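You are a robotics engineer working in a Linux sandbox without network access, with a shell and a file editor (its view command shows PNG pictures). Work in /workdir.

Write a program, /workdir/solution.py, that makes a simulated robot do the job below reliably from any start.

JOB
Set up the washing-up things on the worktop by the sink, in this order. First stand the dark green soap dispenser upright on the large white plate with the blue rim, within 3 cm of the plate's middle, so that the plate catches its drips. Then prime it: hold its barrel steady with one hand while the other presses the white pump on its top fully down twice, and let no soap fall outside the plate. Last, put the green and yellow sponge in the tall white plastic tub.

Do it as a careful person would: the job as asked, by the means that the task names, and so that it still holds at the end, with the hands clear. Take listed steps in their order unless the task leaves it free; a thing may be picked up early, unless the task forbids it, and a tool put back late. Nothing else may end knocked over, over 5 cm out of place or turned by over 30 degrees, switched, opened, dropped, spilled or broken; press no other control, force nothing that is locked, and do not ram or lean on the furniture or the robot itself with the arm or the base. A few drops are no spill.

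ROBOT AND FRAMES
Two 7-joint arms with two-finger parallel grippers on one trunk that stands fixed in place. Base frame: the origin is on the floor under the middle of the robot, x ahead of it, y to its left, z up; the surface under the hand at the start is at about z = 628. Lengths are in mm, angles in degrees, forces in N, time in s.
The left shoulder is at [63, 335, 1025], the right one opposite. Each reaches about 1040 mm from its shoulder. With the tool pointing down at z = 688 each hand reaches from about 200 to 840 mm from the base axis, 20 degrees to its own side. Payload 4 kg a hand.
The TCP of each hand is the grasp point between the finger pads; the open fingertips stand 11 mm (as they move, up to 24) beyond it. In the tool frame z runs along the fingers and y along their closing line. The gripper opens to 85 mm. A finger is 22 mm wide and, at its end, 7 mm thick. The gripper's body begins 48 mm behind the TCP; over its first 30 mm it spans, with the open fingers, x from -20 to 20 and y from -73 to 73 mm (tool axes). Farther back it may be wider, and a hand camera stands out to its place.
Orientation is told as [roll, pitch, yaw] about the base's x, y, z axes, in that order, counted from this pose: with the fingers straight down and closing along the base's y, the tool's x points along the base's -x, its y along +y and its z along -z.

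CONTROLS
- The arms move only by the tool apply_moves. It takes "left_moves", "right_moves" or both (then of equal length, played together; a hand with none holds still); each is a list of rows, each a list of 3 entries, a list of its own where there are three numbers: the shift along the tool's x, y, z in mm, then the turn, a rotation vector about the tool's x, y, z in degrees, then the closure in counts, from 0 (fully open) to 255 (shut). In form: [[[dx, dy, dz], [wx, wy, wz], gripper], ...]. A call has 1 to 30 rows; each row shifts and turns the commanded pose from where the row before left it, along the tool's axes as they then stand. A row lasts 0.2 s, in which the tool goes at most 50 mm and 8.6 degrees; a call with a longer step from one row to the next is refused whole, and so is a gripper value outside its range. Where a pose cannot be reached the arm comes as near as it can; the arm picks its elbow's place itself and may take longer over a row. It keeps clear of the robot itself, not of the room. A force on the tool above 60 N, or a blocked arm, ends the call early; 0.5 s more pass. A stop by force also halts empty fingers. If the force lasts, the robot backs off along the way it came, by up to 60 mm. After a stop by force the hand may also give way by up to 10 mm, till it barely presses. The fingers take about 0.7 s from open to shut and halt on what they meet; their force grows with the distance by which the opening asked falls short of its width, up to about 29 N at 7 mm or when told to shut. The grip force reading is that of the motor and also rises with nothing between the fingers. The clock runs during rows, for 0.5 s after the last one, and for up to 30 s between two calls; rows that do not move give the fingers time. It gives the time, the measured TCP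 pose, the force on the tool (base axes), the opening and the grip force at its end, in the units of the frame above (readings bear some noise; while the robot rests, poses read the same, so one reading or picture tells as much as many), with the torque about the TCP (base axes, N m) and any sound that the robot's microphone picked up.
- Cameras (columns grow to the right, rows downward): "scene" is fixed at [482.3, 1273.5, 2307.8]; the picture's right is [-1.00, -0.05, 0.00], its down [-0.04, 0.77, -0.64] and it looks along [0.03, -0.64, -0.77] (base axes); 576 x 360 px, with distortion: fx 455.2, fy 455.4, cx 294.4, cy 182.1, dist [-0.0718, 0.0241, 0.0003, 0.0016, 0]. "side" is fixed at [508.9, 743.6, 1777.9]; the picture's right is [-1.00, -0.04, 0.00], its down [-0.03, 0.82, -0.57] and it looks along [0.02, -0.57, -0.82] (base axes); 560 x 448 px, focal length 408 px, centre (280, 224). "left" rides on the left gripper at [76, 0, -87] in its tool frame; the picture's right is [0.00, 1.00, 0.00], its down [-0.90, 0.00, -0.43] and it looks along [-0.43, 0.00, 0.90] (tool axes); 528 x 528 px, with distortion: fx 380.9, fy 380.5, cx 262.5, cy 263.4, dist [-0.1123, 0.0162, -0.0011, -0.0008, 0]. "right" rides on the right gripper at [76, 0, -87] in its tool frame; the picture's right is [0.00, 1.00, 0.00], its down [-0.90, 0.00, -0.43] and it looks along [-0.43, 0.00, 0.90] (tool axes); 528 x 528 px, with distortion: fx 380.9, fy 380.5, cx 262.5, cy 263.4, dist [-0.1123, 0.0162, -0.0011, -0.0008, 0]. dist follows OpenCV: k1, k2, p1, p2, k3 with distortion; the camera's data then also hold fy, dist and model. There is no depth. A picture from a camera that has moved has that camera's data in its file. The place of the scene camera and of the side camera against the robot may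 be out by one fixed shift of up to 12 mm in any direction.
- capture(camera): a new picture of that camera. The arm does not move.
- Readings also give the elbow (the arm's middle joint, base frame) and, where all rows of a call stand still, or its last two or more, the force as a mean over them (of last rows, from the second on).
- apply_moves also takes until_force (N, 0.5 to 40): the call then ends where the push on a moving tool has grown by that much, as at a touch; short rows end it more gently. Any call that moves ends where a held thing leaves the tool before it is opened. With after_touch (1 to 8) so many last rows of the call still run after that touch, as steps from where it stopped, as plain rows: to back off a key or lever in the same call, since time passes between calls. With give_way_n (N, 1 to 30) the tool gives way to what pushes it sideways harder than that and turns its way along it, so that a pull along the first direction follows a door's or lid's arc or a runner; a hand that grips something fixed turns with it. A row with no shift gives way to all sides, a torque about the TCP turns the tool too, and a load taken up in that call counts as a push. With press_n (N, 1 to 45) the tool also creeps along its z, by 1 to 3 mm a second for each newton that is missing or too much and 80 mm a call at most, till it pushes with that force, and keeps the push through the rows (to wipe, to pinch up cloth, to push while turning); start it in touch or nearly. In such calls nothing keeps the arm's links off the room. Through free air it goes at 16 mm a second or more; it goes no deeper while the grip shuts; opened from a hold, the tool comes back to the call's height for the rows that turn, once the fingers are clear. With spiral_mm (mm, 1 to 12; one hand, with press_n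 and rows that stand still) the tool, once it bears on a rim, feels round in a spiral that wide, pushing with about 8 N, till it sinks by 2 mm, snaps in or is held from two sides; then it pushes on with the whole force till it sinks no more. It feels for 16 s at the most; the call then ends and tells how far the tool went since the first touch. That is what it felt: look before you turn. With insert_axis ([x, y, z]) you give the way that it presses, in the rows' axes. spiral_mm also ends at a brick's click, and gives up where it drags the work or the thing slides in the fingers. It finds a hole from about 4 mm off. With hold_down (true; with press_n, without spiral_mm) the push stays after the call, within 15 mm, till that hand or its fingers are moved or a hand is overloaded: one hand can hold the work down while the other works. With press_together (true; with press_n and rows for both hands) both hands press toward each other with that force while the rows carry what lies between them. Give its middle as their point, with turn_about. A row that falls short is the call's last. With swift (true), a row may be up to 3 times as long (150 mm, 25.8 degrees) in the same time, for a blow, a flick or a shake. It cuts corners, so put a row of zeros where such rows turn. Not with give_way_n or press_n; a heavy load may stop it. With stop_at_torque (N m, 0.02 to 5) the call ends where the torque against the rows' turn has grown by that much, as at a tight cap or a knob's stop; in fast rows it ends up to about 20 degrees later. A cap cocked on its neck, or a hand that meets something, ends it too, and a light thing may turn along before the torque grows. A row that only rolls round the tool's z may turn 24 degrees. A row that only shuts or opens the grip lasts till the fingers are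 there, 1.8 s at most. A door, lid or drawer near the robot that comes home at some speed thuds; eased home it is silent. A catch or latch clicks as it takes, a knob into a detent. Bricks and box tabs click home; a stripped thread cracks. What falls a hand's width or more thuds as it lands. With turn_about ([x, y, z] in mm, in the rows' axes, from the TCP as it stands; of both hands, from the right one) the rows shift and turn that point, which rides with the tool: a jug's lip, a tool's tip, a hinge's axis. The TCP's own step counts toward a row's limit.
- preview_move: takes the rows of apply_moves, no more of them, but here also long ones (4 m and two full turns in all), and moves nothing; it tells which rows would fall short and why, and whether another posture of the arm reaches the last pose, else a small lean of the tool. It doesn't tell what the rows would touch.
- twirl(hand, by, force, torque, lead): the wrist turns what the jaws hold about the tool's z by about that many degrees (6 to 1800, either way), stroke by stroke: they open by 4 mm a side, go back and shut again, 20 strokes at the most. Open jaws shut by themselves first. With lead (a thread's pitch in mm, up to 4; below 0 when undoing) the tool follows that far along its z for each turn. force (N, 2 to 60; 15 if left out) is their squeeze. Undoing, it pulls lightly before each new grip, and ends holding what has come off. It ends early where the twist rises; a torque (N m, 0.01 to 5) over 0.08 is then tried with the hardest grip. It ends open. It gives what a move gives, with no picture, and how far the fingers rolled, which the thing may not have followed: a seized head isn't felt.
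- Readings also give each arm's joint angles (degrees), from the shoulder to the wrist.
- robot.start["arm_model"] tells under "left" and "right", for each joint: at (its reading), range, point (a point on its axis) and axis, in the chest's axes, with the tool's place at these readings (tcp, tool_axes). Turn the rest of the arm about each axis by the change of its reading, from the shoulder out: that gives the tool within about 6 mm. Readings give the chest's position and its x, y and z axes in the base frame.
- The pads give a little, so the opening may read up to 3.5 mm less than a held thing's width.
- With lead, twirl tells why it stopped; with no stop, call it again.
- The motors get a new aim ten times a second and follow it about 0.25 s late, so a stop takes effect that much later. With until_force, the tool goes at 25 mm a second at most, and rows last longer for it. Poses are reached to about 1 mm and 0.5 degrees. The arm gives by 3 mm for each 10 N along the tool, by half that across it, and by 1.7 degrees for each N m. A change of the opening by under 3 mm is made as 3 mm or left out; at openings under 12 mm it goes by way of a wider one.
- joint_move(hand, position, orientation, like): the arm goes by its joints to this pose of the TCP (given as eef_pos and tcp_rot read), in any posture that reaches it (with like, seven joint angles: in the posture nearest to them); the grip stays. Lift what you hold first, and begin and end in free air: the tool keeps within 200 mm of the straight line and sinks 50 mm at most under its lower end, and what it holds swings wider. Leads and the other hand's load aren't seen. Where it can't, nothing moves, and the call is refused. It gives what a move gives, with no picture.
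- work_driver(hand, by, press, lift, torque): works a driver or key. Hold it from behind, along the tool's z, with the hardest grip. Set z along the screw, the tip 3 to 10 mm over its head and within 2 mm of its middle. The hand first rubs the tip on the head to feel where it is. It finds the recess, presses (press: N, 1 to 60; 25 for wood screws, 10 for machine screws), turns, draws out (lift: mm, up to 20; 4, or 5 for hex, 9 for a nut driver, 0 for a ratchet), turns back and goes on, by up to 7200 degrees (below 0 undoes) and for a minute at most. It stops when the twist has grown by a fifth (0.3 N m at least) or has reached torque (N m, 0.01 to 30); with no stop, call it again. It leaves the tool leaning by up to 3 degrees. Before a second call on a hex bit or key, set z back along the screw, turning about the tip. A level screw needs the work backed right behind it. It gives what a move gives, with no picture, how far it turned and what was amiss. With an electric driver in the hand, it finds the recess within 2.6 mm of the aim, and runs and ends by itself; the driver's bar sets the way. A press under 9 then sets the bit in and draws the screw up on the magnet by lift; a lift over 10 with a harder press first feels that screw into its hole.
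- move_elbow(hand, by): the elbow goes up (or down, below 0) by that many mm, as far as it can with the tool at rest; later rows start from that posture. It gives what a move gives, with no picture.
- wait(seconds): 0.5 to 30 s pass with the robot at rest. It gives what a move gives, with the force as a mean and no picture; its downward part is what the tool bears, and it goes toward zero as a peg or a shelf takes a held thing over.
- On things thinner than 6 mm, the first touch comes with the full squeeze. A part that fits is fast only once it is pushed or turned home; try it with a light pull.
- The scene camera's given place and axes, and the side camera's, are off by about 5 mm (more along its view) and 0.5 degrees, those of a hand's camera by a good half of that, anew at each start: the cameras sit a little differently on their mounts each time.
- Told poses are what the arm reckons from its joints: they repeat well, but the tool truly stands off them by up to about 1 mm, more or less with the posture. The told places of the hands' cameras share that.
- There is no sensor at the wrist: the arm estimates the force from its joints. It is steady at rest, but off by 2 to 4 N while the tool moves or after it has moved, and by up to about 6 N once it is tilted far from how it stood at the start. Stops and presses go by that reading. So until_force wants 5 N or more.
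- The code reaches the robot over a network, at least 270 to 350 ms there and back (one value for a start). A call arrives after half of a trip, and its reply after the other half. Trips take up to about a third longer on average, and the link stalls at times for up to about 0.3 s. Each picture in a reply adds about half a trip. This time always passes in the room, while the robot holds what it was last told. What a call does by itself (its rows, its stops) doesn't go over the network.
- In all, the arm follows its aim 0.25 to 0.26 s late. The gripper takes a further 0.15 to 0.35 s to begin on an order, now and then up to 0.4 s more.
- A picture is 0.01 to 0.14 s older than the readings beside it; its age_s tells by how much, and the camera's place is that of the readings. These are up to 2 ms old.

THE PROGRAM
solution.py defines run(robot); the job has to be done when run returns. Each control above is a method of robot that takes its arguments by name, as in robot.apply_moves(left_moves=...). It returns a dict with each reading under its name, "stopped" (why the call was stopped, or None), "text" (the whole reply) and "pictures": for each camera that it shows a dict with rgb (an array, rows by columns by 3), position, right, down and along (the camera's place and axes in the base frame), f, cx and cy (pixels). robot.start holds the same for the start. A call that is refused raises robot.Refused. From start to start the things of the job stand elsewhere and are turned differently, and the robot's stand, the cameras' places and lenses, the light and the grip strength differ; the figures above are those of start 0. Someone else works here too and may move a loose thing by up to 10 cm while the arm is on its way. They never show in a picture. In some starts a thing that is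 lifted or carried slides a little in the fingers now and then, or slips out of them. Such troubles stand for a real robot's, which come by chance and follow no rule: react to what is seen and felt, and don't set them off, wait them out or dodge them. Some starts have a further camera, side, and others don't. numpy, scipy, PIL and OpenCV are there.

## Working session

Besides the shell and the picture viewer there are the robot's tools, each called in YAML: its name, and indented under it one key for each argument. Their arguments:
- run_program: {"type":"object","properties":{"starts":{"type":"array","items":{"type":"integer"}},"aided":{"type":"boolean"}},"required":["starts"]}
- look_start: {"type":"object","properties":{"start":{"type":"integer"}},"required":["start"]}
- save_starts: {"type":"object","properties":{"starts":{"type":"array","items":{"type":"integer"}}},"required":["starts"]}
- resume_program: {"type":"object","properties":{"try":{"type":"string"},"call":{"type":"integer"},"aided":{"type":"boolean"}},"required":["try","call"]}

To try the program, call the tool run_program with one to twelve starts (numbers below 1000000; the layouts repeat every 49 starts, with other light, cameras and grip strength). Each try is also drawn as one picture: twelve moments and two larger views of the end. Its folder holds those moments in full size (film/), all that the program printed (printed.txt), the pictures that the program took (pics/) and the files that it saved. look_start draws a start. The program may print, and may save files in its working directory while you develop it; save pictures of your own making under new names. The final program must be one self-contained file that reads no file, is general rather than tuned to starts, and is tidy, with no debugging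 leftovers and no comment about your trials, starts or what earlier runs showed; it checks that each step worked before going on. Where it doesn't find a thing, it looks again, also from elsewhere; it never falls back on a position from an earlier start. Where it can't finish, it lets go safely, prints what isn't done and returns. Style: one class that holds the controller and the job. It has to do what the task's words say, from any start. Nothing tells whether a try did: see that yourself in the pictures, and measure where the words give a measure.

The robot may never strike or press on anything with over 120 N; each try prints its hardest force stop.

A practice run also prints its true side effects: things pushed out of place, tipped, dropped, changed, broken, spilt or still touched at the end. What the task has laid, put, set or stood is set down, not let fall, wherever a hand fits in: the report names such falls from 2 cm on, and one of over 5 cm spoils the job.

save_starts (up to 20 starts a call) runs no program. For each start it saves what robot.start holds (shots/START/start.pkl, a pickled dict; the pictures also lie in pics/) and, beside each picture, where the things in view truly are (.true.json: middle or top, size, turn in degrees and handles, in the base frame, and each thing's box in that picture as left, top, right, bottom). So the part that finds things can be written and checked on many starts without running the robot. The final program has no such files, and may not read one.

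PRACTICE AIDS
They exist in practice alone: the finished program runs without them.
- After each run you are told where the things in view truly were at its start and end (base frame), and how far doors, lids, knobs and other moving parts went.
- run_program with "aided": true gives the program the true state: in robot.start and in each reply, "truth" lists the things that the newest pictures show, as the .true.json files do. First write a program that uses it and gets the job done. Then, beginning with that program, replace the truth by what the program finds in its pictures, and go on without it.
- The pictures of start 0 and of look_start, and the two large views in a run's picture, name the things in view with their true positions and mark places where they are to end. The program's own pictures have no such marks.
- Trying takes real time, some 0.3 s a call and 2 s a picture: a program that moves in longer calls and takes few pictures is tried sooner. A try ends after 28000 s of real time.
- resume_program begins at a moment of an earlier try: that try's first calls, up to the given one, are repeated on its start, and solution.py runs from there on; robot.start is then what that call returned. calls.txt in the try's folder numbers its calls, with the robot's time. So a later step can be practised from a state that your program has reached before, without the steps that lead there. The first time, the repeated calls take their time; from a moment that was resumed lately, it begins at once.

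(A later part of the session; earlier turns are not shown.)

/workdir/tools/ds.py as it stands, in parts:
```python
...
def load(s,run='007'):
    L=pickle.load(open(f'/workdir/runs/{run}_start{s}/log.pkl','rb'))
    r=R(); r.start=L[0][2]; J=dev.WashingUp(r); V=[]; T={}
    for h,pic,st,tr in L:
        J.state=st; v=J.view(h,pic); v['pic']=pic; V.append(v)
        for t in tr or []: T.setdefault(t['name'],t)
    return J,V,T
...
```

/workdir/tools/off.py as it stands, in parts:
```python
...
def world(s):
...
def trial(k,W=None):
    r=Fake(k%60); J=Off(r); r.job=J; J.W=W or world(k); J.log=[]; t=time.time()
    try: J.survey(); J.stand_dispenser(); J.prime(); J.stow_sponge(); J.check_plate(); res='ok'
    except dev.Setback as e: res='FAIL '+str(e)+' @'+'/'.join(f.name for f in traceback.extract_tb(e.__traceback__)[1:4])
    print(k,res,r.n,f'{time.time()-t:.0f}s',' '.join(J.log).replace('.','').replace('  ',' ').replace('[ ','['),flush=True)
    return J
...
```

```bash
cd /workdir && sed -n 261,490p src/50_job.py
```

```text
            return np.maximum(np.abs(self.wrap(heading - self.nozzle())) - 45, 0)

        def cost_of(heading):
            return 0.2 * np.abs(heading - 40) + np.minimum(2 * misfit(heading), 60)

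        for _ in range(5):
            foot, room = self.things["dispenser"]["place"], self.pump_room("arm")
            plans = [self.barrel_grip(foot, grip, room, cost_of, (0, 4)) for grip in BARREL_GRIPS[:3]]
            _, posture, way = self.cheapest(plans, "no way to hold the barrel")
            if misfit(way[1, 3]) <= 15:
                self.grip_barrel(way, posture)
                return
            self.turn_dispenser(way[1, 3])
            self.check_plate()
        raise Setback("the nozzle could not be turned away from the holding hand")

    def press_pump(self):
        """One stroke of the pump from 15 mm over it: down in steps till it yields no more, and up again."""
        top, rest = self.tool("left")[0][2] - 15, self.state["left_wrist_force"][2]
        sunk, travel, bottomed = 15 + STROKE - 4, 0.0, False
        self.nudge("left", -sunk, 2.5)
        while not bottomed and sunk < 70 and self.state["left_wrist_force"][2] - rest < 50:
            self.nudge("left", -3, 3)
            sunk, before, travel = sunk + 3, travel, top - self.tool("left")[0][2]
            bottomed = travel > STROKE - 3 and travel - before < 0.4
        self.nudge("left", sunk, 5)
        self.call("wait", seconds=1.5)
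        if travel < STROKE - 3 or travel > STROKE + 6:
            raise Setback("the pump did not go down to its stop")
        self.strokes += 1

    def prime(self):
        """Holds the barrel with the right hand and presses the pump with the left one's shut fingers."""
        if self.setbacks:
            self.check_plate()
        self.hold_barrel()
        self.set_gap("left", 0)
        heading, lean = self.choices(np.arange(-180, 180, 15), (0, 10, 20, 30))
        head = self.things["dispenser"]["place"] + (0, 0, HEAD[1][1])
        poses = np.stack(np.broadcast_arrays(*head, heading, lean), -1)
        axes = self.axes(poses)
        poses[:, :3] += 8 * (lean > 0)[:, None] * axes[..., 0] - self.fingertip(0) * axes[..., 2]
        room = self.obstacles("left", ["dispenser", "bags"])
        room["balls"] = room["balls"][np.linalg.norm(room["balls"][:, :2] - head[:2], axis=1) > 66]
        corners = np.stack([self.shifted(poses, up=45), self.shifted(poses, up=-STROKE - 8)], 1)
        plan = self.choose("left", corners, self.hand_balls(0), room, 1.5 * lean + 0.1 * np.abs(heading), 20, 3)
        _, posture, way = self.cheapest([plan], "no way to reach the pump")
        self.travel("left", posture)
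        self.slide("left", self.shifted(way[0], up=-30), pace=8)
        while self.strokes < 2:
            if not self.holds("right"):
                raise Setback("the right hand has lost the barrel")
            self.press_pump()
        self.call("wait", seconds=2)
        self.slide("left", way[0], pace=10)
        self.let_go("right")
        self.slide("right", self.shifted(self.pose("right"), -STAND_OFF), pace=12)
        self.set_gap("left", OPEN)
        self.check_plate()

    # ------------------------------------------------------------------ the sponge

    def grip_sponge(self, way, posture, width):
        """Takes the left hand to the start of a way in, aims it afresh and closes it lightly on the sponge."""
        self.travel("left", posture)
        before = self.things["sponge"]
        if not self.still_there("sponge", "left"):
            raise Setback("the sponge is no longer where it was")
        way = way[:2] + (*(self.things["sponge"]["place"] - before["place"])[:2], 0, 0, 0)
        self.set_gap("left", width + 20)
        self.slide("left", way[0] + 0.2 * (way[1] - way[0]), way[1], pace=10)
        self.take_hold("left", "sponge", width - SQUEEZE, width - SQUEEZE)
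        self.slide("left", self.shifted(self.pose("left"), up=25), pace=8)

    def standing_place(self, grip, tip, width, after=None):
        """The best way to set the sponge on its end, once the hand at this grip has leant by tip."""
        sponge, axes = self.things["sponge"], self.axes(grip)
        ahead, aside, turn = self.choices(*[np.arange(-200, 201, 40)] * 2, np.arange(-120, 121, 20))
        poses = np.stack(np.broadcast_arrays(sponge["place"][0] + ahead, sponge["place"][1] + aside,
                                             WORKTOP + SPONGE[0] / 2, grip[3] + turn, grip[4] + tip), -1)
        room = self.obstacles("left", ["sponge", "worktop", "bags"])
        columns = np.stack(np.broadcast_arrays(*poses.T[:2, :, None], WORKTOP + np.array([20, 80, 140, 200]), 35), -1)
        free, inward = self.clearance(columns, room), (poses[:, :2] - self.corner).min(1)
        cost = 0.25 * np.hypot(ahead, aside) + 0.2 * np.abs(turn) + 2 * np.maximum(45 - free, 0) + 2 * np.maximum(90 - inward, 0)
        cost[(free < 10) | (inward < 50) | (poses[:, 1] - self.corner[1] > WORK_AREA[1][1] - 50)] = np.inf
        poses[:, :3] -= self.axes(poses) @ ((sponge["place"] - grip[:3]) @ axes)
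        corners = np.stack([self.shifted(poses, up=25), poses, self.shifted(poses, -60 * np.sign(tip), 0, 45)], 1)
        return self.choose("left", corners, self.hand_balls(width + 16), room, cost, 20, 5, after)

    def stand_sponge(self):
        """Stands the lying sponge on its end, so that it can be taken by its thin side."""
        sponge, plans = self.things["sponge"], []
        width, room = SPONGE[1 + (abs(sponge["axes"][2, 1]) > 0.5)], self.obstacles("left", ["sponge", "worktop", "bags"])
        along = np.degrees(np.arctan2(*sponge["axes"][1::-1, 0]))
        for heading, (lean, tip) in itertools.product(self.wrap(along + np.array([0, 180])), SPONGE_GRIPS):
            tips = np.stack(np.broadcast_arrays(*sponge["place"] - (0, 0, 5), heading, np.full(3, lean)), -1)
            poses = self.shifted(tips, np.sign(tip) * np.array([10, 0, 20]), 0, 10 * abs(np.sin(np.radians(lean))) - 6)
            poses[:, :3] -= self.axes(poses)[..., 2] * self.fingertip(width - SQUEEZE)
            corners = np.stack([self.shifted(poses, up=75), poses], 1)
            cost, posture, way = self.choose("left", corners, self.hand_balls(width + 20), room, np.array([0, 20, 20]), 10, 0)
            if cost < np.inf:
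                plans.append((cost + self.standing_place(way[1], tip, width, (way[0], posture))[0], tip, way, posture))
        _, tip, way, posture = self.cheapest(plans, "no way to stand the sponge up")
        self.grip_sponge(way, posture, width)
        self.check_hold("left")
        way = self.cheapest([self.standing_place(self.pose("left"), tip, width)], "no place to stand the sponge")[2]
        self.carry("left", way[0])
        self.check_hold("left")
        self.set_down("left", WORKTOP)
        self.let_go("left", width + 16)
        self.slide("left", way[2], pace=10)
        self.set_gap("left", OPEN)

    def tub_entry(self, grip, after=None):
        """The best way down into the tub for the upright sponge, taken at this grip."""
        tub, lean, reach = self.things["tub"]["place"], grip[4], grip[2] - WORKTOP
        now = self.pose("left")[3] if after is None else after[0][3]
        turn, tilt, short, ahead = self.choices(np.arange(-240, 241, 15), (0, 15, 30), (3, 7, 11, 16, 22), (0, 5, 10))
        corners = []
        for height, share in ((TUB[1][1] + 14, 1), (TUB[1][1] - 50, 0.45), (TUB_FLOOR + short, 0)):
            angle = np.radians(tilt * share * np.sign(lean + 1))
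            foot = np.stack(np.broadcast_arrays(*tub[:2], tub[2] + height, now + turn, lean + np.degrees(angle)), -1)
            corners.append(self.shifted(foot, ahead * np.sign(lean) + (14 - reach) * np.sin(angle), 0,
                                        reach * np.cos(angle) + 30 * np.abs(np.sin(angle))))
        top = self.placed(np.array([(-22, 0, 14, 10), (22, 0, 14, 10.0)]), np.zeros(3), self.axes(np.array([0, 0, 0, 0, lean])).T)
        return self.choose("left", np.stack(corners, 1), np.concatenate([self.hand_balls(SPONGE[2] + 3), top]),
                           self.obstacles("left", ["sponge", "bags"]), tilt + 0.25 * short ** 2 + ahead + 0.15 * np.abs(turn), 4, 1.5, after)

    def tub_has_stayed(self):
        """Whether the tub is still where it was. If the sponge's hand sees too little of it, the other one looks."""
        before = self.things["tub"]
        if not self.find("tub", [self.look("left")]):
            self.locate("tub", "right", slant=50, distance=420)
        if np.linalg.norm(self.things["tub"]["place"] - before["place"]) > 8:
            return False
        self.things["tub"] = before
        return True

    def put_sponge_in_tub(self):
        """Takes the standing sponge by its thin side and lowers it to the tub's floor."""
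        sponge, room, plans = self.things["sponge"], self.obstacles("left", ["sponge", "bags"]), []
        across = np.degrees(np.arctan2(*sponge["axes"][1::-1, 1]))
        for heading, lean in itertools.product(self.wrap(across + np.array([0, 180])), (0, 12, 22, 32, -12, -22, -32)):
            pose = np.array([*sponge["place"][:2], WORKTOP + SPONGE[0] + 5, heading, lean])
            corners = np.array([[self.shifted(pose, up=70), pose]])
            cost, posture, way = self.choose("left", corners, self.hand_balls(SPONGE[2] + 20), room, 0.5 * abs(lean), 15, 3)
            if cost < np.inf:
                plans.append((cost + self.tub_entry(pose, (way[0], posture))[0], way, posture))
        _, grip, posture = self.cheapest(plans, "no way to take the sponge into the tub")
        self.grip_sponge(grip, posture, SPONGE[2])
        self.check_hold("left")
        grip = self.pose("left")
        grip[2] = WORKTOP + self.hang("left")
        for _ in range(4):
            way = self.cheapest([self.tub_entry(grip)], "no way into the tub")[2]
            self.carry("left", way[0])
            self.check_hold("left")
            if self.tub_has_stayed():
                break
        else:
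            raise Setback("the tub does not stay under the sponge")
        self.slide("left", *way[:2], pace=8)
        self.slide("left", way[2], pace=4, until_force=7)
        self.let_go("left", SPONGE[2] + 3)
        self.slide("left", way[1], way[0], pace=10)
        self.back_off("left")
        self.set_gap("left", OPEN)

    def sponge_in_tub(self):
        """Whether the sponge was last at the tub and the left hand's last view shows it through the tub's mouth."""
        tub = self.things["tub"]["place"]
        mouth = tub + self.turned([(radius, TUB[1][1]) for radius in (12, 26, 37, 46)])
        return ("sponge" in self.things and np.linalg.norm((self.things["sponge"]["place"] - tub)[:2]) < TUB[1][0]
                and np.mean(self.sample(self.last_view["left"], "sponge", mouth) > 0.3) > 0.04)

    def stow_sponge(self):
        """Stands the sponge up and puts it in the tub, looking afresh before each step."""
        self.go_to("right", np.array([[330, self.corner[1] - 150, 1100, 0, 50], [330, -335, 1150, 0, 40.0]]), np.array([0, 30]))
        for _ in range(6):
            self.locate("tub", "left", slant=25, distance=380)
            if not self.sponge_in_tub():
                self.locate("sponge", "left")
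            if self.sponge_in_tub():
                self.stowed = True
                return
            if abs(self.things["sponge"]["axes"][2, 0]) > 0.9:
                self.put_sponge_in_tub()
            else:
                self.stand_sponge()
        raise Setback("the sponge did not get into the tub")

    # ------------------------------------------------------------------ the job

    def recover(self):
        """Sets down what the hands still hold and draws them back into free air."""
        for hand in HANDS:
            for action in (self.put_back, self.let_go, self.back_off):
                try:
                    if action != self.put_back or (hand in self.held and self.holds(hand)):
                        action(hand)
                except Setback as setback:
                    print(f"Setback while clearing the hands: {setback}.")

    def run(self):
        while self.setbacks < MOST_SETBACKS:
            try:
                if self.clutter is None:
                    self.survey()
                if not self.on_plate:
                    self.stand_dispenser()
                if self.strokes < 2:
                    self.prime()
                if not self.stowed:
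                    self.stow_sponge()
                self.check_plate()
                print("Done.")
                return
            except Setback as setback:
                print(f"Setback: {setback}.")
                self.setbacks += 1
                self.recover()
        steps = (("the dispenser is not on the plate", self.on_plate), ("the dispenser is not primed", self.strokes == 2),
                 ("the sponge is not in the tub", self.stowed))
        print("Not finished:", "; ".join(words for words, done in steps if not done) or "the last check failed")
```

```bash
cd /workdir && cat src/40_see.py src/45_find.py
```

```text
    # ------------------------------------------------------------------ seeing

    def look(self, hand):
        self.last_view[hand] = self.view(hand, self.robot.capture(camera=hand)["pictures"][hand])
        return self.last_view[hand]

    def view(self, hand, picture):
        """A hand's picture freed of distortion, with each pixel rated from -1 to 1 for every colour."""
        lens = np.array([[picture["f"], 0, picture["cx"]], [0, picture.get("fy", picture["f"]), picture["cy"]], [0, 0, 1]])
        grid = cv2.initUndistortRectifyMap(lens, np.array(picture.get("dist", np.zeros(5))), None, PINHOLE,
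                                           (PICTURE, PICTURE), cv2.CV_32FC1)
        rgb = cv2.GaussianBlur(cv2.remap(picture["rgb"].astype(np.float32), *grid, cv2.INTER_LINEAR), (0, 0), 0.7)
        view = {"hand": hand, "told": np.array(picture["position"], float), "tool": self.tool(hand)[1],
                "matrix": PINHOLE @ np.array([picture["right"], picture["down"], picture["along"]])}
        rgb = self.balance(hand, rgb)
        shade = np.log(rgb + 12)
        if self.gap(hand) > OPEN - 1:
            self.calibrate(view, shade[..., 1])
        seen = cv2.remap(np.ones(picture["rgb"].shape[:2], np.uint8), *grid, cv2.INTER_NEAREST)
        view["seen"] = cv2.erode(seen, np.ones((5, 5))).astype(np.float32) * ~self.hidden(view)
        view.update({name: (2 * share - 1) * view["seen"] for name, share in self.colours(rgb, shade).items()})
        return view

    def balance(self, hand, rgb):
        """A picture without its camera's colour cast, which is judged by all the bright, pale pixels seen so far."""
        pixels = rgb[::6, ::6].reshape(-1, 3) + 1
        ratios = pixels / pixels[:, 1:2]
        self.casts[hand].extend(ratios[(pixels.max(1) < 250) & (pixels[:, 1] > 130) & (np.abs(np.log(ratios)).max(1) < 0.22)])
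        return rgb / np.median([np.ones(3), *self.casts[hand]], 0).astype(np.float32)

    @staticmethod
    def colours(rgb, shade):
        def rising(values, low, high):
            return np.clip((values - low) / (high - low), 0, 1).astype(np.float32)

        def blurred(values, width):
            return cv2.GaussianBlur(values, (0, 0), width)

        red, light, blue = shade[..., 0] - shade[..., 1], rgb[..., 1], shade[..., 2] - shade[..., 1]
        yellow = rising(-blue - red, 0.28, 0.4) * rising(np.abs(red - 0.1), 0.19, 0.11) * rising(light, 55, 75)
        green = rising(-red, 0.09, 0.19) * rising(-blue, 0.09, 0.17) * rising(blue - red, -0.34, -0.19)
        wood = rising(red, 0.12, 0.23) * rising(rgb[..., 0] - light, 14, 24) * (1 - yellow)
        nearby = np.maximum(cv2.dilate(light, np.ones((7, 7))), 140)
        white = rising(light / nearby, 0.55, 0.75) * rising(np.abs(red), 0.16, 0.09) * rising(np.abs(blue), 0.24, 0.16)
        rim, scourer = rising(blue - red, 0.1, 0.22) * rising(light, 55, 75), rising(-red, 0.27, 0.39) * rising(-blue, 0.11, 0.21)
        glow = (rgb[..., 0] / 255) ** 2.2 - (light / 255) ** 2.2
        usual = (cv2.blur(glow * wood, (151, 151)) + 1e-4) / (cv2.blur(wood, (151, 151)) + 1e-3)
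        busy = blurred(np.sqrt((cv2.Sobel(shade, -1, 1, 0) ** 2 + cv2.Sobel(shade, -1, 0, 1) ** 2).sum(-1)), 1.5)
        glassy = np.maximum(rising(glow / usual, 0.6, 0.3), rising(busy, 0.5, 1.1)) * (1 - rising(blurred(rim + scourer, 4), 0.1, 0.4))
        return {"wood": wood, "white": white, "china": np.maximum(white, rim), "dark": 1 - np.maximum(white, rim),
                "sponge": np.maximum(green, yellow), "glass": glassy * (1 - blurred(white, 2)) + 0.5 * blurred(white, 2),
                "bottle": rising(-red, -0.09, 0.07) * rising(blue, 0.05, -0.03) * rising(light, 135, 105) * (1 - scourer)}

    def calibrate(self, view, shade):
        """Gathers evidence on how far a hand's camera sits from its told place, from the edges of the open pads."""
        hand, (place, axes) = view["hand"], self.tool(view["hand"])
        slopes = [cv2.Sobel(cv2.GaussianBlur(shade, (0, 0), 0.8), -1, *order) for order in ((1, 0), (0, 1))]
        for edge in np.concatenate([np.array(PAD_EDGES) * [1, side, 1] for side in (-1, 1)]):
            points = place + self.spread(edge, int(np.linalg.norm(edge[1] - edge[0]) / 5) + 2) @ axes.T
            spots = (points - view["told"] - (MOUNTS @ axes.T)[:, None]) @ view["matrix"].T
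            spots = (spots[..., :2] / spots[..., 2:]).astype(np.float32)
            along = (spots[:, -1] - spots[:, 0]).mean(0)
            across = (slopes[0] * along[1] - slopes[1] * along[0]) / np.linalg.norm(along)
            self.mount_score[hand] += np.sqrt(np.abs(cv2.remap(across, spots, None, cv2.INTER_LINEAR).mean(1))) * len(points)

    def eye(self, view):
        return view["told"] + view["tool"] @ MOUNTS[self.mount_score[view["hand"]].argmax()]

    def project(self, view, points):
        spots = (points - self.eye(view)) @ view["matrix"].T
        return spots[..., :2] / np.maximum(spots[..., 2:], 1)

    def sample(self, view, colour, points):
        spots = self.project(view, points)
        return ndimage.map_coordinates(view[colour], np.moveaxis(spots[..., ::-1], -1, 0), order=1)

    @staticmethod
    def rays(view, step):
        """The directions in which squares of step by step pixels look."""
        pixels = np.broadcast_arrays(*np.meshgrid(*[np.arange((step - 1) / 2, PICTURE, step)] * 2), 1)
        rays = np.stack(pixels, -1) @ np.linalg.inv(view["matrix"]).T
        return rays / np.linalg.norm(rays, axis=-1, keepdims=True)

    def hidden(self, view):
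        """The pixels that the robot's own hands and arms may cover."""
        rays = self.rays(view, 4)
        covered = np.zeros(rays.shape[:2], bool)
        for hand in HANDS:
            balls = self.placed(self.hand_balls(self.gap(hand)), *self.tool(hand))
            for *centre, radius in balls if hand == view["hand"] else [*balls, *self.arm_balls(hand, self.joints(hand))]:
                offset = centre - self.eye(view)
                if np.linalg.norm(offset) > radius + 30:
                    covered |= rays @ offset > np.sqrt(offset @ offset - (radius + 3) ** 2)
        return np.kron(covered, np.ones((4, 4), bool))

    @classmethod
    def turned(cls, outline):
        """Points on an upright body of revolution."""
        circle = cls.level(np.arange(0, 360, 10.0))
        return np.concatenate([circle * radius + [0, 0, height] for radius, height in outline])

    def paint(self, view, parts):
        """A patch of the picture in which each convex part is painted with its number, and where the patch lies."""
        spots = [np.clip(self.project(view, points), -2000, 2000) for points, _ in parts]
        low = np.clip(np.concatenate(spots).min(0) - 9, 0, PICTURE).astype(int)
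        high = np.clip(np.concatenate(spots).max(0) + 10, 0, PICTURE).astype(int)
        patch = np.zeros(np.maximum(high - low, 0)[::-1], np.uint8)
        for number, part in enumerate(spots if patch.size else (), 1):
            cv2.fillConvexPoly(patch, cv2.convexHull(np.round((part - low) * 16).astype(np.int32)), number, shift=4)
        return patch, (slice(low[1], high[1]), slice(low[0], high[0]))

    def match(self, views, parts):
        """How well convex parts, each with its colour, explain the views: 1 is perfect, 0 says nothing."""
        colours = sorted({colour for _, colour in parts} - {None, "background"})
        background = np.array([True] + [colour == "background" for _, colour in parts])
        agreed, seen, whole = np.zeros((3, 2, len(colours)))
        for view in views:
            patch, window = self.paint(view, parts)
            for index, colour in enumerate(colours if patch.any() else ()):
                inside = np.array([False] + [own == colour for _, own in parts], np.uint8)[patch]
                around = cv2.dilate(inside, np.ones((3, 3)), iterations=7) * background[patch]
                for row, (mask, sign) in enumerate(((inside, 1), (around, -1))):
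                    agreed[row, index] += sign * np.sum(view[colour][window] * mask)
                    seen[row, index] += np.sum(view["seen"][window] * mask)
                    whole[row, index] += np.count_nonzero(mask)
        return float(np.mean(agreed / (0.85 * seen + 0.15 * whole + 150)))

    def fit(self, views, model, seeds, steps):
        """The best match of a model and its parameters, climbing from the best seeds."""
        results, begun = [], []
        for _, best in sorted(((self.match(views, model(*seed)), tuple(seed)) for seed in seeds), reverse=True)[:12]:
            if len(begun) == 3 or any(np.all(np.abs(np.subtract(best, seed)) < 5 * np.array(steps)) for seed in begun):
                continue
            begun.append(best)
            for scale in (1, 0.4):
                simplex = best + np.vstack([np.zeros(len(steps)), np.diag(steps) * scale])
                found = optimize.minimize(lambda guess: -self.match(views, model(*guess)), best, method="Nelder-Mead",
                                          options={"initial_simplex": simplex, "xatol": 0.2, "fatol": 1e-3, "maxfev": 150})
                best = found.x
            if np.all(np.abs(best - begun[-1])[:2] < 45):
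                results.append((-found.fun, best))
        return max(results, key=lambda result: result[0], default=(0.0, None))

    def seeds(self, views, colour, region, height, radius):
        """Places in a region (two corners) around which the views mostly show a colour at some height."""
        x, y = self.choices(*(np.arange(low, high, np.clip(radius / 3, 12, 25)) for low, high in zip(*region)))
        points = np.stack([x, y, np.full(len(x), height)], -1)
        around = points[:, None] + 0.6 * radius * self.level(np.arange(0, 360, 45.0))
        rating = sum(self.sample(view, colour, around).mean(1) for view in views)
        return points[[index for index in np.argsort(-rating)[:250] if rating[index] > 0.1], :2]

    @staticmethod
    def masked(view, keep):
        return {key: layer * keep if np.shape(layer) == keep.shape else layer for key, layer in view.items()}

    def blank(self, views, names):
        """The views with these things, as far as they are known, taken out."""
        parts = [part for name in names if name in self.things for part in self.parts(name, self.things[name])]
        views = list(views)
        for index, view in enumerate(views if parts else ()):
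            patch, window = self.paint(view, parts)
            covered = np.zeros((PICTURE, PICTURE), np.uint8)
            covered[window] = patch
            views[index] = self.masked(view, cv2.dilate(covered, np.ones((7, 7))) == 0)
        return views

    def over_wood(self, view):
        """The pixels that have the wooden part of the worktop, or its upstand, behind them."""
        eye, rays = self.eye(view), self.rays(view, 1)
        spots = eye[:2] + rays[..., :2] * (eye[2] - WORKTOP) / np.maximum(-rays[..., 2:], 1e-3) - self.corner
        return np.all((spots > 4) & (spots < (720, WORK_AREA[1][1] + 50)), -1)

    # ------------------------------------------------------------------ finding things

    def find_corner(self, views):
        """Notes where the wood ends: at the worktop's front edge and at the sink's left side."""
        def edge(places, others, order):
            points = np.stack(np.broadcast_arrays(places[:, None], others, WORKTOP), -1)[..., order]
            wood = [sum(self.sample(view, "wood", points + side * np.eye(3)[order[0]]) for view in views) for side in (-4, 4)]
            step = ndimage.gaussian_filter1d((np.clip(wood[1], -1, 1) - np.clip(wood[0], -1, 1)).mean(1), 3)
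            return places[step.argmax()], step.max() > 0.8

        front, clear = edge(np.arange(100.0, 500), np.arange(-300.0, 500, 10), [0, 1, 2])
        side, also = edge(np.arange(-500.0, 350), front + np.arange(70.0, 450, 10), [1, 0, 2])
        if clear and also:
            self.corner = np.array([front, side])
            self.bags = list(np.add(BAGS, (front, side, 0, WORKTOP, WORKTOP)))
        return clear and also

    def ground(self, x, y):
        """The point of the worktop, the sink's ledge or the plate at which a thing would stand."""
        if "plate" in self.things and np.linalg.norm(self.things["plate"]["place"][:2] - (x, y)) < PLATE_RADIUS - 30:
            return np.array([x, y, WORKTOP + PLATE_FLOOR])
        return np.array([x, y, WORKTOP + LEDGE * np.clip((self.corner[1] - y + 30) / 20, 0, 1)])

    def parts(self, name, thing):
        """A thing's convex parts, each as points and a colour.

        The glass's middle, and the barrel's edges and lower part, take on the colour of what is around them.
        """
        if name in VESSELS:
            parts = [(self.turned(VESSELS[name][0]), VESSELS[name][1])]
            parts += [(self.turned([(18, 12), (29, 112)]), None)] * (name == "glass")
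        elif name == "sponge":
            parts = [(self.choices(*[(-0.5, 0.5)] * 3).T * SPONGE, "sponge")]
        else:
            tube = self.turned([(NOZZLE_RADIUS, 10), (NOZZLE_RADIUS, NOZZLE_LENGTH)])[::3, ::-1] + [0, 0, NOZZLE_HEIGHT]
            parts = [(self.turned(BARREL), None), (self.turned([(34, 55), (34, 85), (12, 110)]), "bottle"),
                     (self.turned(COLLAR), "bottle"), (self.turned(STEM), "white"), (self.turned(HEAD), "white"), (tube, "white")]
        return [(thing["place"] + points @ thing.get("axes", np.eye(3)).T, colour) for points, colour in parts]

    def find(self, name, views):
        """Looks for a thing in the views and notes where it is. Tells whether it was found."""
        if name in VESSELS:
            thing = self.find_vessel(name, views)
        else:
            thing = self.find_sponge(views) if name == "sponge" else self.find_dispenser(views)
        if thing:
            self.things[name] = thing
        return bool(thing)

    def find_vessel(self, name, views):
        def thing(x, y):
            return {"place": np.array([x, y, WORKTOP + LEDGE * (name == "bowl")])}

        outline, colour = VESSELS[name]
        views = self.blank(views, {"plate", "dispenser", "sponge", *["tub"] * (name == "glass")} - {name})
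        if name == "glass":
            views = [self.masked(view, self.over_wood(view)) for view in views]
        region = self.corner + np.array(LEDGE_AREA if name == "bowl" else WORK_AREA)
        seeds = self.seeds(views, colour, region, WORKTOP + outline[-1][1] / 3, outline[-1][0])
        score, best = self.fit(views, lambda x, y: self.parts(name, thing(x, y)), seeds, (10, 10))
        return score > (0.36 if name == "glass" else 0.55) and {**thing(*best), "score": score}

    def standing(self, x, y, nozzle=0.0):
        """A standing dispenser: its foot, and its axes along the nozzle, across and upward."""
        return {"place": self.ground(x, y), "axes": Rotation.from_euler("z", nozzle, degrees=True).as_matrix()}

    def find_on_plate(self, view):
        """The dispenser from above: a dark barrel on the white plate, crossed by the white pump."""
        def model(*guess):
            return [(points, "background" if colour == "white" else "dark")
                    for points, colour in self.parts("dispenser", self.standing(*guess))]

        middle = self.things["plate"]["place"][:2]
        seeds = self.seeds([view], "dark", (middle - 45, middle + 45), WORKTOP + 80, 40)
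        best = self.fit([view], lambda x, y: model(x, y)[:-1], seeds, (6, 6))[1]
        if best is None:
            return None
        score, best = self.fit([view], model, [(*best, nozzle) for nozzle in range(-180, 180, 6)], (2, 2, 6))
        return score > 0.5 and {**self.standing(*best), "score": score}

    def find_dispenser(self, views):
        thing = self.standing
        region = self.corner + np.array([(WORK_AREA[0][0], LEDGE_AREA[0][1]), WORK_AREA[1]])
        seeds = self.seeds(views, "bottle", region, WORKTOP + 85, 36)
        score, best = self.fit(views, lambda x, y: self.parts("dispenser", thing(x, y))[:-1], seeds, (8, 8))
        if score < 0.2:
            return None
        seeds = [(*best, nozzle) for nozzle in range(-180, 180, 6)]
        score, best = self.fit(views, lambda *guess: self.parts("dispenser", thing(*guess)), seeds, (2, 2, 6))
        return score > 0.47 and {**thing(*best), "score": score}

    def find_sponge(self, views):
        """The sponge, resting on any of its sides: its middle, and its axes along its length, width and thickness."""
        def thing(x, y, heading):
            axes = np.insert(self.level(np.array([heading, heading + 90.0])), upward, (0, 0, 1), 0).T
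            return {"place": self.ground(x, y) + (0, 0, SPONGE[upward] / 2), "axes": axes}

        views, fits = self.blank(views, ["dispenser"]), []
        for upward in (2, 1, 0):
            spots = self.seeds(views, "sponge", self.corner + np.array(WORK_AREA), WORKTOP + SPONGE[upward] / 2, 20)
            seeds = [(*spot, heading) for spot in spots for heading in (0, 45, 90, 135)]
            score, best = self.fit(views, lambda *guess: self.parts("sponge", thing(*guess)), seeds, (8, 8, 12))
            if score > 0.55:
                fits.append({**thing(*best), "score": score})
        return max(fits, key=lambda found: found["score"], default=None)

    def find_clutter(self, views):
        """Covers whatever else lies low on the worktop with posts."""
        x, y = self.choices(*(np.arange(low, high, 5.0) for low, high in zip(*(self.corner + np.array(WORK_AREA)))))
        points = np.stack([x, y, np.full(len(x), WORKTOP + 18)], -1)
        wood = np.array([self.sample(view, "wood", points) for view in self.blank(views, self.things)])
        taken = (wood.min(0) < -0.5) & (wood.max(0) < 0.5) & (y > self.corner[1] + 15) & (x > self.corner[0] + 15)
        taken = ndimage.binary_opening(taken.reshape(len(set(x)), -1), np.ones((3, 3))).ravel()
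        points, self.clutter = points[taken, :2], []
        while len(points) and len(self.clutter) < 30:
            near = np.linalg.norm(points[:, None] - points, axis=-1) < 24
            group = near[near.sum(1).argmax()]
            middle = points[group].mean(0)
            self.clutter.append((*middle, np.linalg.norm(points[group] - middle, axis=1).max() + 4, WORKTOP, WORKTOP + 40))
            points = points[~group]
```

```bash
cd /workdir && cat tools/off.py tools/dbg.py tools/build.sh tools/tr.sh tools/lk.py tools/reg.py; ls tools runs; nproc
```

```text
"""offline check of the planning on the true layouts"""
import sys,os,time,traceback; sys.path[:0]=['/workdir/tools','/workdir/out']
import numpy as np; np.set_printoptions(precision=0,suppress=True,linewidth=150)
from scipy.spatial.transform import Rotation
from fake import Fake; from lay import layout; import dev, pickle
def world(s):
    T=layout(s); limes=[t for k,t in T.items() if isinstance(k,tuple)]
    lime=max((t['centre'] for t in limes),key=lambda c:c[0])
    corner=np.array(lime[:2])-(170,245)+(1.5,4)
    for n,r in (('dish brush',(99,606)),('opened fish sauce bottle',(469,706)),('mung bean jar',(459,826)),('bag of chayote',(494,-24)),('rice bowl',(514,-236))):
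        if n in T: corner=np.array(T[n]['centre'][:2])-r
    corner=np.array({31:(300,-95),37:(300,-46),21:(300,-46),1:(251,-96),9:(301,-146),32:(251,-96)}.get(s,corner),float)
    if 'sink tap spout' in T: corner=np.array(T['sink tap spout']['pivot'][:2])-(499,-421)
    W={}
    for n,k in (('plate','dinner plate'),('tub','white tub'),('glass','tall glass')):
        if k in T: W[n]={'place':np.array([*T[k]['centre'][:2],810.])}
    W['bowl']={'place':np.array([*(corner+(516,-235)),814.])}
    d=T['dish soap dispenser']; W['dispenser']={'place':np.array([*d['centre'][:2],814.]),'axes':Rotation.from_euler('z',d['yaw']-90,degrees=True).as_matrix()}
    c=np.array(T['sponge']['corners']); e=max((c[1]-c[0],c[2]-c[1]),key=np.linalg.norm)
    W['sponge']={'place':np.array([*T['sponge']['centre'][:2],826.]),'axes':Rotation.from_euler('z',np.arctan2(e[1],e[0])).as_matrix()}
    cl=[(*(corner+p),r,810,850) for p,r in (((169,241),23),((119,181),23),((107,510),27),((102,554),26),((99,606),26))]
    return corner,W,cl
class Off(dev.WashingUp):
    def look(s,hand): s.last_view[hand]=None
    def view(s,h,p): return None
    def find_corner(s,v): s.corner=s.W[0]; s.bags=list(np.add(dev.BAGS,(*s.corner,0,810,810))); return True
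    def find_clutter(s,v): s.clutter=s.W[2]
    def find(s,name,v):
        if name not in s.things and name in s.W[1]: s.things[name]=s.W[1][name]
        return True
    def find_on_plate(s,v): return s.things['dispenser']
    def set_gap(s,h,g):
        r=super().set_gap(h,g)
        if s.want: s.robot.s[h+'_finger_gap']=s.want; s.robot.hold[h]=s.want; s.want=None; return s.gap(h)
        s.robot.hold[h]=0; s.robot.s[h+'_finger_gap']=g; return g
    want=None
    def holds(s,h): return True
    def check_hold(s,h): pass
    def sponge_in_tub(s): return np.linalg.norm((s.things['sponge']['place']-s.things['tub']['place'])[:2])<50
    def take_hold(s,h,n,a,w):
        s.want=w; super().take_hold(h,n,a,w); s.log.append(f'{n[:1]}{s.pose(h)[3:]}')
    def let_go(s,h,g=85.):
        n=s.held[h]["name"]; t=s.things[n]['place']; p=s.bag_push(s.placed(s.hand_with_load(h),*s.tool(h)))
        s.log.append(f'>{s.pose(h)[3:]}'+(f'z{t[2]-855:.0f},d{np.linalg.norm((s.pose(h)-s.held[h]["rest"])[:2]):.0f}' if n=='sponge' else f'o{np.linalg.norm((t-s.things["plate"]["place"])[:2]):.0f}')+(f'BAG{p:.0f}' if p>8 else '')); super().let_go(h,g)
    def slide(s,h,*c,**k):
        if 'until_force' in k and h=='right': c=[s.shifted(c[0],up=5)]
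        super().slide(h,*c,**k); return False
    def press_pump(s): s.strokes+=1; s.log.append(f'P{s.pose("left")[3:]}' if s.strokes==1 else '')
def trial(k,W=None):
    r=Fake(k%60); J=Off(r); r.job=J; J.W=W or world(k); J.log=[]; t=time.time()
    try: J.survey(); J.stand_dispenser(); J.prime(); J.stow_sponge(); J.check_plate(); res='ok'
    except dev.Setback as e: res='FAIL '+str(e)+' @'+'/'.join(f.name for f in traceback.extract_tb(e.__traceback__)[1:4])
    print(k,res,r.n,f'{time.time()-t:.0f}s',' '.join(J.log).replace('.','').replace('  ',' ').replace('[ ','['),flush=True)
    return J
if __name__=='__main__':
  for k in (list(map(int,sys.argv[1:])) or range(49)): trial(k)


class Logged(WashingUp):
    def __init__(self, robot):
        super().__init__(robot)
        self.trace = open("trace.txt", "w")
        self.n = 0
        np.set_printoptions(precision=1, suppress=True, linewidth=200)

    def say(self, *a):
        print(*a, file=self.trace, flush=True)

    def call(self, control, **arguments):
        import sys
        stopped = super().call(control, **arguments)
        hand = arguments.get("hand") or ("right" if "right_moves" in arguments else "left")
        f = sys._getframe(1); names = []
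        while f and len(names) < 3:
            names.append(f.f_code.co_name); f = f.f_back
        d = self.state
        self.say(d["time"], "/".join(names[::-1]), hand[0], self.pose(hand), "F", d[hand + "_wrist_force"], "g", d[hand + "_finger_gap"],
                 d[hand + "_grip_force"], "q", np.round(self.joints(hand)).astype(int), stopped or "",
                 " ".join(l for l in d["text"].splitlines() if "sound" in l.lower() or "heard" in l.lower()))
        return stopped

    def view(self, hand, picture):
        import pickle
        self.n += 1
        pickle.dump((hand, picture, {k: v for k, v in self.state.items() if k != "pictures"}, self.things, self.corner, None, self.held,
                     {h: MOUNTS[self.mount_score[h].argmax()] for h in HANDS}), open(f"look{self.n:02d}.pkl", "wb"))
        self.say("look", self.n, hand)
        return super().view(hand, picture)

    def find(self, name, views):
        found = super().find(name, views)
        t = self.things.get(name, {})
        self.say("  find", name, found, t.get("place"), round(t.get("score", 0), 2),
                 (round(np.degrees(np.arctan2(*t["axes"][1::-1, 0]))), t["axes"][2]) if "axes" in t else "")
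        return found


    def find_on_plate(self, view):
        t = super().find_on_plate(view)
        self.say("  on plate", t and (t["place"], round(t["score"], 2), round(np.degrees(np.arctan2(*t["axes"][1::-1, 0])))))
        return t


    def recover(self):
        import sys, traceback
        tb = sys.exc_info()[2]
        self.say("RECOVER", sys.exc_info()[1], "/".join(f.name for f in traceback.extract_tb(tb)[1:]))
        super().recover()

    def check_hold(self, hand):
        super().check_hold(hand)
        h = self.held[hand]
        self.say("  slip", h["slip"], round(self.match([self.last_view[hand]], self.parts(h["name"], self.things[h["name"]])[:5]), 2), "hang", round(self.hang(hand), 1))


def run(robot):
    Logged(robot).run()
#!/bin/bash
cd /workdir; cat src/*.py $1 > ${2:-solution.py}
#!/bin/bash
# trace without travel lines, from a time on
awk -v t=${2:-0} '($1+0>=t && $1+0>0){on=1} on' /workdir/runs/$1/trace.txt | grep -v "travel" | sed -E 's/ q \[[^]]*\]//; s/ +/ /g; s/\[ /[/g; s/ \]/]/g; s/np.float64//g; s/array//g' | cut -c1-${3:-170}
"""montage of logged looks: run cols scale n n n (append o for overlays)"""
import sys; sys.path.insert(0,'/workdir/tools')
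from ds import *
run,cols,sc=sys.argv[1],int(sys.argv[2]),float(sys.argv[3]); ims=[]
ns=sys.argv[4:]
J,V=replay(run,max(int(n.rstrip('o')) for n in ns))
for a in ns:
    n=int(a.rstrip('o')); J.at(n)
    parts=[p for k,t in J.things.items() for p in J.parts(k,t) if np.all((p[0]-J.eye(V[n]))@V[n]['matrix'][2]>20)] if a.endswith('o') else []
    im=overlay(J,V[n],parts,1,.8)[30:570,30:570]; im=cv2.resize(im,None,fx=sc,fy=sc,interpolation=cv2.INTER_AREA); cv2.putText(im,str(n),(5,18),0,.6,(0,255,255),2); ims.append(im)
while len(ims)%cols: ims.append(ims[0]*0)
cv2.imwrite('/workdir/out/a.png',np.vstack([np.hstack(ims[i:i+cols]) for i in range(0,len(ims),cols)]))
"""replays the finds of logged runs with the present code and compares"""
import sys,re; sys.path.insert(0,'/workdir/tools')
from ds import *
from collections import defaultdict
def one(run):
    L=open(f'/workdir/runs/{run}/trace.txt').read().splitlines()
    fs=sorted(glob.glob(f'/workdir/runs/{run}/look*.pkl')); D=[pickle.load(open(f,'rb')) for f in fs]
    r=R(); r.start=D[0][2]; J=dev.WashingUp(r); V=[]; out=[]; survey=True
    for l in L:
        if l.startswith('look'):
            n=int(l.split()[1]); h,pic,st,things,corner,_,held,m=D[n-1]
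            if things and 'plate' in things and n>7: survey=False
            J.state=st; J.things=dict(things); J.corner=corner; V.append(J.view(h,pic))
            if not survey: V=V[-1:]
            first=True
        elif l.startswith('  find') or l.startswith('  on plate'):
            if survey and first: J.find_corner(V); first=False
            num=[float(x) for x in re.findall(r'-?\d+\.?\d*',l.replace('float64',''))]
            if l.startswith('  find'):
                name=l.split()[1]; was='True' in l; ok=J.find(name,V); t=J.things.get(name)
            else:
                name='onplate'; was=len(num)>2; t=J.find_on_plate(V[-1]); ok=bool(t)
            out.append((run,n,name+'*'*survey,was,ok,num[3] if was else 0,t['score'] if ok else 0,np.linalg.norm(t['place'][:2]-num[:2]) if ok and was else 0))
    return out
if __name__=='__main__':
    from multiprocessing import Pool
    runs=[p.split('/')[-1] for a in sys.argv[1:] for p in sorted(glob.glob(f'/workdir/runs/{a}*'))]
    S=defaultdict(list)
    for out in Pool(2).imap(one,runs):
        for o in out:
            if o[3]!=o[4] or o[7]>3: print(o[:5],np.round(o[5:],2))
            if o[3] and o[4]: S[o[2]].append(o[5:])
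    for k,v in S.items():
        v=np.array(v); print(k,len(v),'old min/med %.2f %.2f new %.2f %.2f shift %.1f'%(v[:,0].min(),np.median(v[:,0]),v[:,1].min(),np.median(v[:,1]),v[:,2].mean()))
runs:
004_start2
005_start2
006_start2
007_start1
007_start124
007_start21
007_start23
007_start31
007_start32
007_start37
007_start46
007_start5
007_start67
007_start89
007_start9
008_start2
008_start21
008_start5
009_start2
009_start21
009_start5
010_start0
010_start12
010_start8
011_start107
011_start113
011_start119
011_start135
011_start144
011_start147
012_start119
013_start137
013_start141
013_start168
013_start184
013_start193
013_start52
013_start53
013_start55
013_start56
013_start60
014_start52

tools:
base.py
build.sh
crop.py
cs.py
dbg.py
dbg_sp.py
ds.py
e1.py
e2.py
e3.py
edit.py
fake.py
gl.py
lay.py
lk.py
mont.py
mp.py
off.py
rect.py
reg.py
summ.py
sv.py
sv2.py
t1.py
t2.py
t3.py
t4.py
t5.py
tr.sh
v1.py
v2.py
v3.py
v4.py
v5.py
v6.py
x_sag.py
x_slip.py
2
```

```bash
cd /workdir && tools/build.sh "" out/dev.py && tools/tr.sh 013_start193 0 200 | head -60; cat > tools/t193.py <<'E'
import sys; sys.path.insert(0,'/workdir/tools')
from off import *
D=pickle.load(open('/workdir/runs/013_start193/look09.pkl','rb'))
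things,corner=D[3],D[4]
print(corner); 
for k,v in things.items(): print(k,v['place'])
W=world(46); print(W[0]); 
for k,v in W[1].items(): print(k,v['place'])
trial(46,(corner,things,W[2]))
E
python tools/t193.py
```

```text
look 3 left
look 4 left
look 5 left
look 6 left
look 7 right
look 8 right
 find plate True [586.8 191.7 810.] 0.93 
 find dispenser True [775.5 -502.1 814.] 0.74 (52, ([0., 0., 1.]))
 find tub True [714.3 -90.4 810.] 0.7 
 find sponge True [294.5 84.9 826.] 0.84 (101, ([0., 0., 1.]))
 find glass True [601.2 -78.9 810.] 0.41 
 find bowl True [767.3 -381.3 814.] 0.83 
look 9 left
 find plate True [586.1 191.8 810.] 0.96 
 on plate None
RECOVER no way to take the dispenser to the plate stand_dispenser/cheapest
55.0 recover/let_go/set_gap l [537.9 204.9 1146. -15.2 15.2] F [1.0, -1.4, -2.7] g 85.3 0.1 
56.1 recover/let_go/set_gap r [540.8 -183.9 1039.8 9.7 64.2] F [1.6, -2.3, 2.3] g 85.3 0.0 
look 10 left
 find plate True [586. 191.4 810.] 0.96 
 on plate None
look 11 right
 find dispenser True [776.4 -506.1 814.] 0.81 (55, ([0., 0., 1.]))
look 12 left
 find plate True [585.9 191.7 810.] 0.96 
 on plate None
RECOVER no way to take the dispenser to the plate stand_dispenser/cheapest
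68.2 recover/let_go/set_gap l [536.4 205.3 1146.1 -15.2 15.2] F [1.2, -0.9, -1.1] g 85.3 0.0 
69.3 recover/let_go/set_gap r [628.1 -363.8 967. -43. 67.1] F [1.4, -2.1, -0.5] g 85.3 0.1 
look 13 left
 find plate True [585.9 191.6 810.] 0.96 
 on plate None
look 14 right
 find dispenser True [774.5 -505. 814.] 0.81 (54, ([0., 0., 1.]))
look 15 left
 find plate True [585.9 191.7 810.] 0.96 
 on plate None
RECOVER no way to take the dispenser to the plate stand_dispenser/cheapest
76.0 recover/let_go/set_gap l [536.4 205.3 1146.1 -15.2 15.2] F [1.3, -1.0, -1.4] g 85.3 0.1 
77.1 recover/let_go/set_gap r [629.6 -367.7 967.2 -43.5 67.1] F [-0.5, -1.1, -0.7] g 85.3 0.1 
look 16 left
 find plate True [586. 191.6 810.] 0.96 
 on plate None
look 17 right
 find dispenser True [775.6 -505.2 814.] 0.81 (56, ([0., 0., 1.]))
look 18 left
 find plate True [585.9 191.6 810.] 0.96 
 on plate None
RECOVER no way to take the dispenser to the plate stand_dispenser/cheapest
83.8 recover/let_go/set_gap l [536.4 205.3 1146.1 -15.2 15.2] F [1.1, -1.1, -1.0] g 85.3 0.2 
84.9 recover/let_go/set_gap r [628.1 -366.4 967.2 -43.5 67.1] F [0.8, -1.6, -0.3] g 85.3 0.0 
[ 251. -144.]
plate [587. 192. 810.]
dispenser [ 776. -502.  814.]
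tub [714. -90. 810.]
sponge [295.  85. 826.]
glass [601. -79. 810.]
bowl [ 767. -381.  814.]
[ 251. -146.]
plate [587. 191. 810.]
tub [714. -91. 810.]
glass [602. -81. 810.]
bowl [ 767. -381.  814.]
dispenser [ 772. -501.  814.]
sponge [296.  83. 826.]
46 FAIL no way to take the dispenser to the plate @stand_dispenser/cheapest 12 0s 
```

```bash
cd /workdir && python tools/lk.py 013_start193 3 0.9 4o 5o 6o 7o 8o 9o && cat tools/ds.py tools/fake.py tools/lay.py
```

```text
import sys,pickle,cv2,numpy as np,time
sys.path[:0]=['/workdir/tools','/workdir/out']
from rect import hs,vs
import dev
np.set_printoptions(precision=1,suppress=True,linewidth=170)
STARTS=(5,46,31,37,21,1,9,32,23,67,89,124)
class R: pass
def load(s,run='007'):
    L=pickle.load(open(f'/workdir/runs/{run}_start{s}/log.pkl','rb'))
    r=R(); r.start=L[0][2]; J=dev.WashingUp(r); V=[]; T={}
    for h,pic,st,tr in L:
        J.state=st; v=J.view(h,pic); v['pic']=pic; V.append(v)
        for t in tr or []: T.setdefault(t['name'],t)
    return J,V,T
def und(v):
    p=v['pic']; K=np.array([[p['f'],0,p['cx']],[0,p['fy'],p['cy']],[0,0,1]])
    g=cv2.initUndistortRectifyMap(K,p['dist'],None,dev.PINHOLE,(600,600),cv2.CV_32FC1)
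    return cv2.remap(p['rgb'][:,:,::-1].copy(),*g,cv2.INTER_LINEAR)
def gray(m): return np.repeat(((m+1)*127).astype(np.uint8)[...,None],3,2)
import glob
def replay(run,upto=None):
    """job and views of a logged run; J.at(n) restores what the job knew at look n"""
    fs=sorted(glob.glob(f'/workdir/runs/{run}/look*.pkl'))[:upto]; D=[pickle.load(open(f,'rb')) for f in fs]
    r=R(); r.start=D[0][2]; J=dev.WashingUp(r); V={}
    def at(n):
        h,pic,st,things,corner,load,held,m=D[n-1]; J.state=st; J.things=dict(things); J.corner=corner; J.held=held if all(isinstance(h,dict) for h in held.values()) else {}
    for n,d in enumerate(D,1):
        at(n); V[n]=J.view(d[0],d[1]); V[n]['pic']=d[1]
    J.at=at
    return J,V
def overlay(J,v,parts,sc=1,g=.65,base=None):
    im=und(v) if base is None else gray(v[base]); im=cv2.resize(im,None,fx=sc,fy=sc,interpolation=cv2.INTER_CUBIC)
    if base is None: im=(255*(im/255.)**g).astype(np.uint8)
    for pts,c in parts:
        cv2.polylines(im,[cv2.convexHull((((J.project(v,pts)+.5)*sc-.5)*8).round().astype(np.int32))],True,(0,200,255),1,cv2.LINE_AA,3)
    return im
from scipy.spatial.transform import Rotation
def disp(x,y,z,yaw): return {'place':np.array([x,y,z],float),'axes':Rotation.from_euler('z',yaw-90,degrees=True).as_matrix()}
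import pickle,numpy as np
from scipy.spatial.transform import Rotation
class Fake:
    """kinematic stand-in for the robot, for checking plans offline"""
    class Refused(Exception): pass
    def __init__(s,start):
        s.start=pickle.load(open(f'/workdir/shots/{start}/start.pkl','rb')); s.s=dict(s.start); s.job=None; s.n=0; s.hold={'left':0,'right':0}; s.s['stopped']=None
    def setq(s,h,q):
        p,R=s.job.forward(s.job.arms[h],np.array(q))[:2]
        s.s=dict(s.s); s.s[h+'_joint angles']=list(q); s.s[h+'_eef_pos']=list(p)
        s.s[h+'_tcp_rot']=list(Rotation.from_matrix(R@np.diag([-1.,1,-1])).as_euler('xyz',degrees=True))
    def joint_move(s,hand,position,orientation,like): s.n+=1; s.setq(hand,like); return s.s
    def capture(s,camera): return {'pictures':s.start['pictures']}
    def wait(s,seconds): return s.s
    def apply_moves(s,left_moves=None,right_moves=None,**kw):
        s.n+=1
        h='left' if left_moves else 'right'; q=np.array(s.s[h+'_joint angles']); J=s.job
        p,R=J.forward(J.arms[h],q)[:2]; lim=J.arms[h]['range']
        for d,w,g in left_moves or right_moves:
            assert np.linalg.norm(d)<=50 and np.linalg.norm(w)<=8.6,(d,w)
            p=p+R@d; R=R@Rotation.from_rotvec(w,degrees=True).as_matrix()
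            pose=np.array([*p,np.degrees(np.arctan2(R[0,1],-R[1,1])),np.degrees(np.arctan2(R[2,0],-R[2,2]))])
            q=np.clip(J.settle(h,q,pose,4)[0],lim[:,0],lim[:,1])
        s.setq(h,q); s.s[h+'_finger_gap']=max(s.hold[h],float(np.interp(g,(0,100,180,255),(85,52,24.8,0))))
        return s.s
import pickle,json,glob,numpy as np
def layout(s):
    T={}
    for k in (s,s+49):
        for f in glob.glob(f'/workdir/shots/{k}/pics/*.true.json'):
            for t in json.load(open(f))['things']: T.setdefault((t['name'],tuple(t['centre'])) if t['name']=='muddy lime' else t['name'],t)
    return T
if __name__=='__main__':
    for s in range(49):
        T=layout(s); miss=[n for n in('dinner plate','white tub','tall glass','dish soap dispenser','sponge','sink tap spout','rice bowl') if n not in T]
        p=T['dinner plate']['centre']; d=np.hypot(p[0]-60,p[1]+335)
        if miss or d>960: print(s,miss,p,round(d))
```

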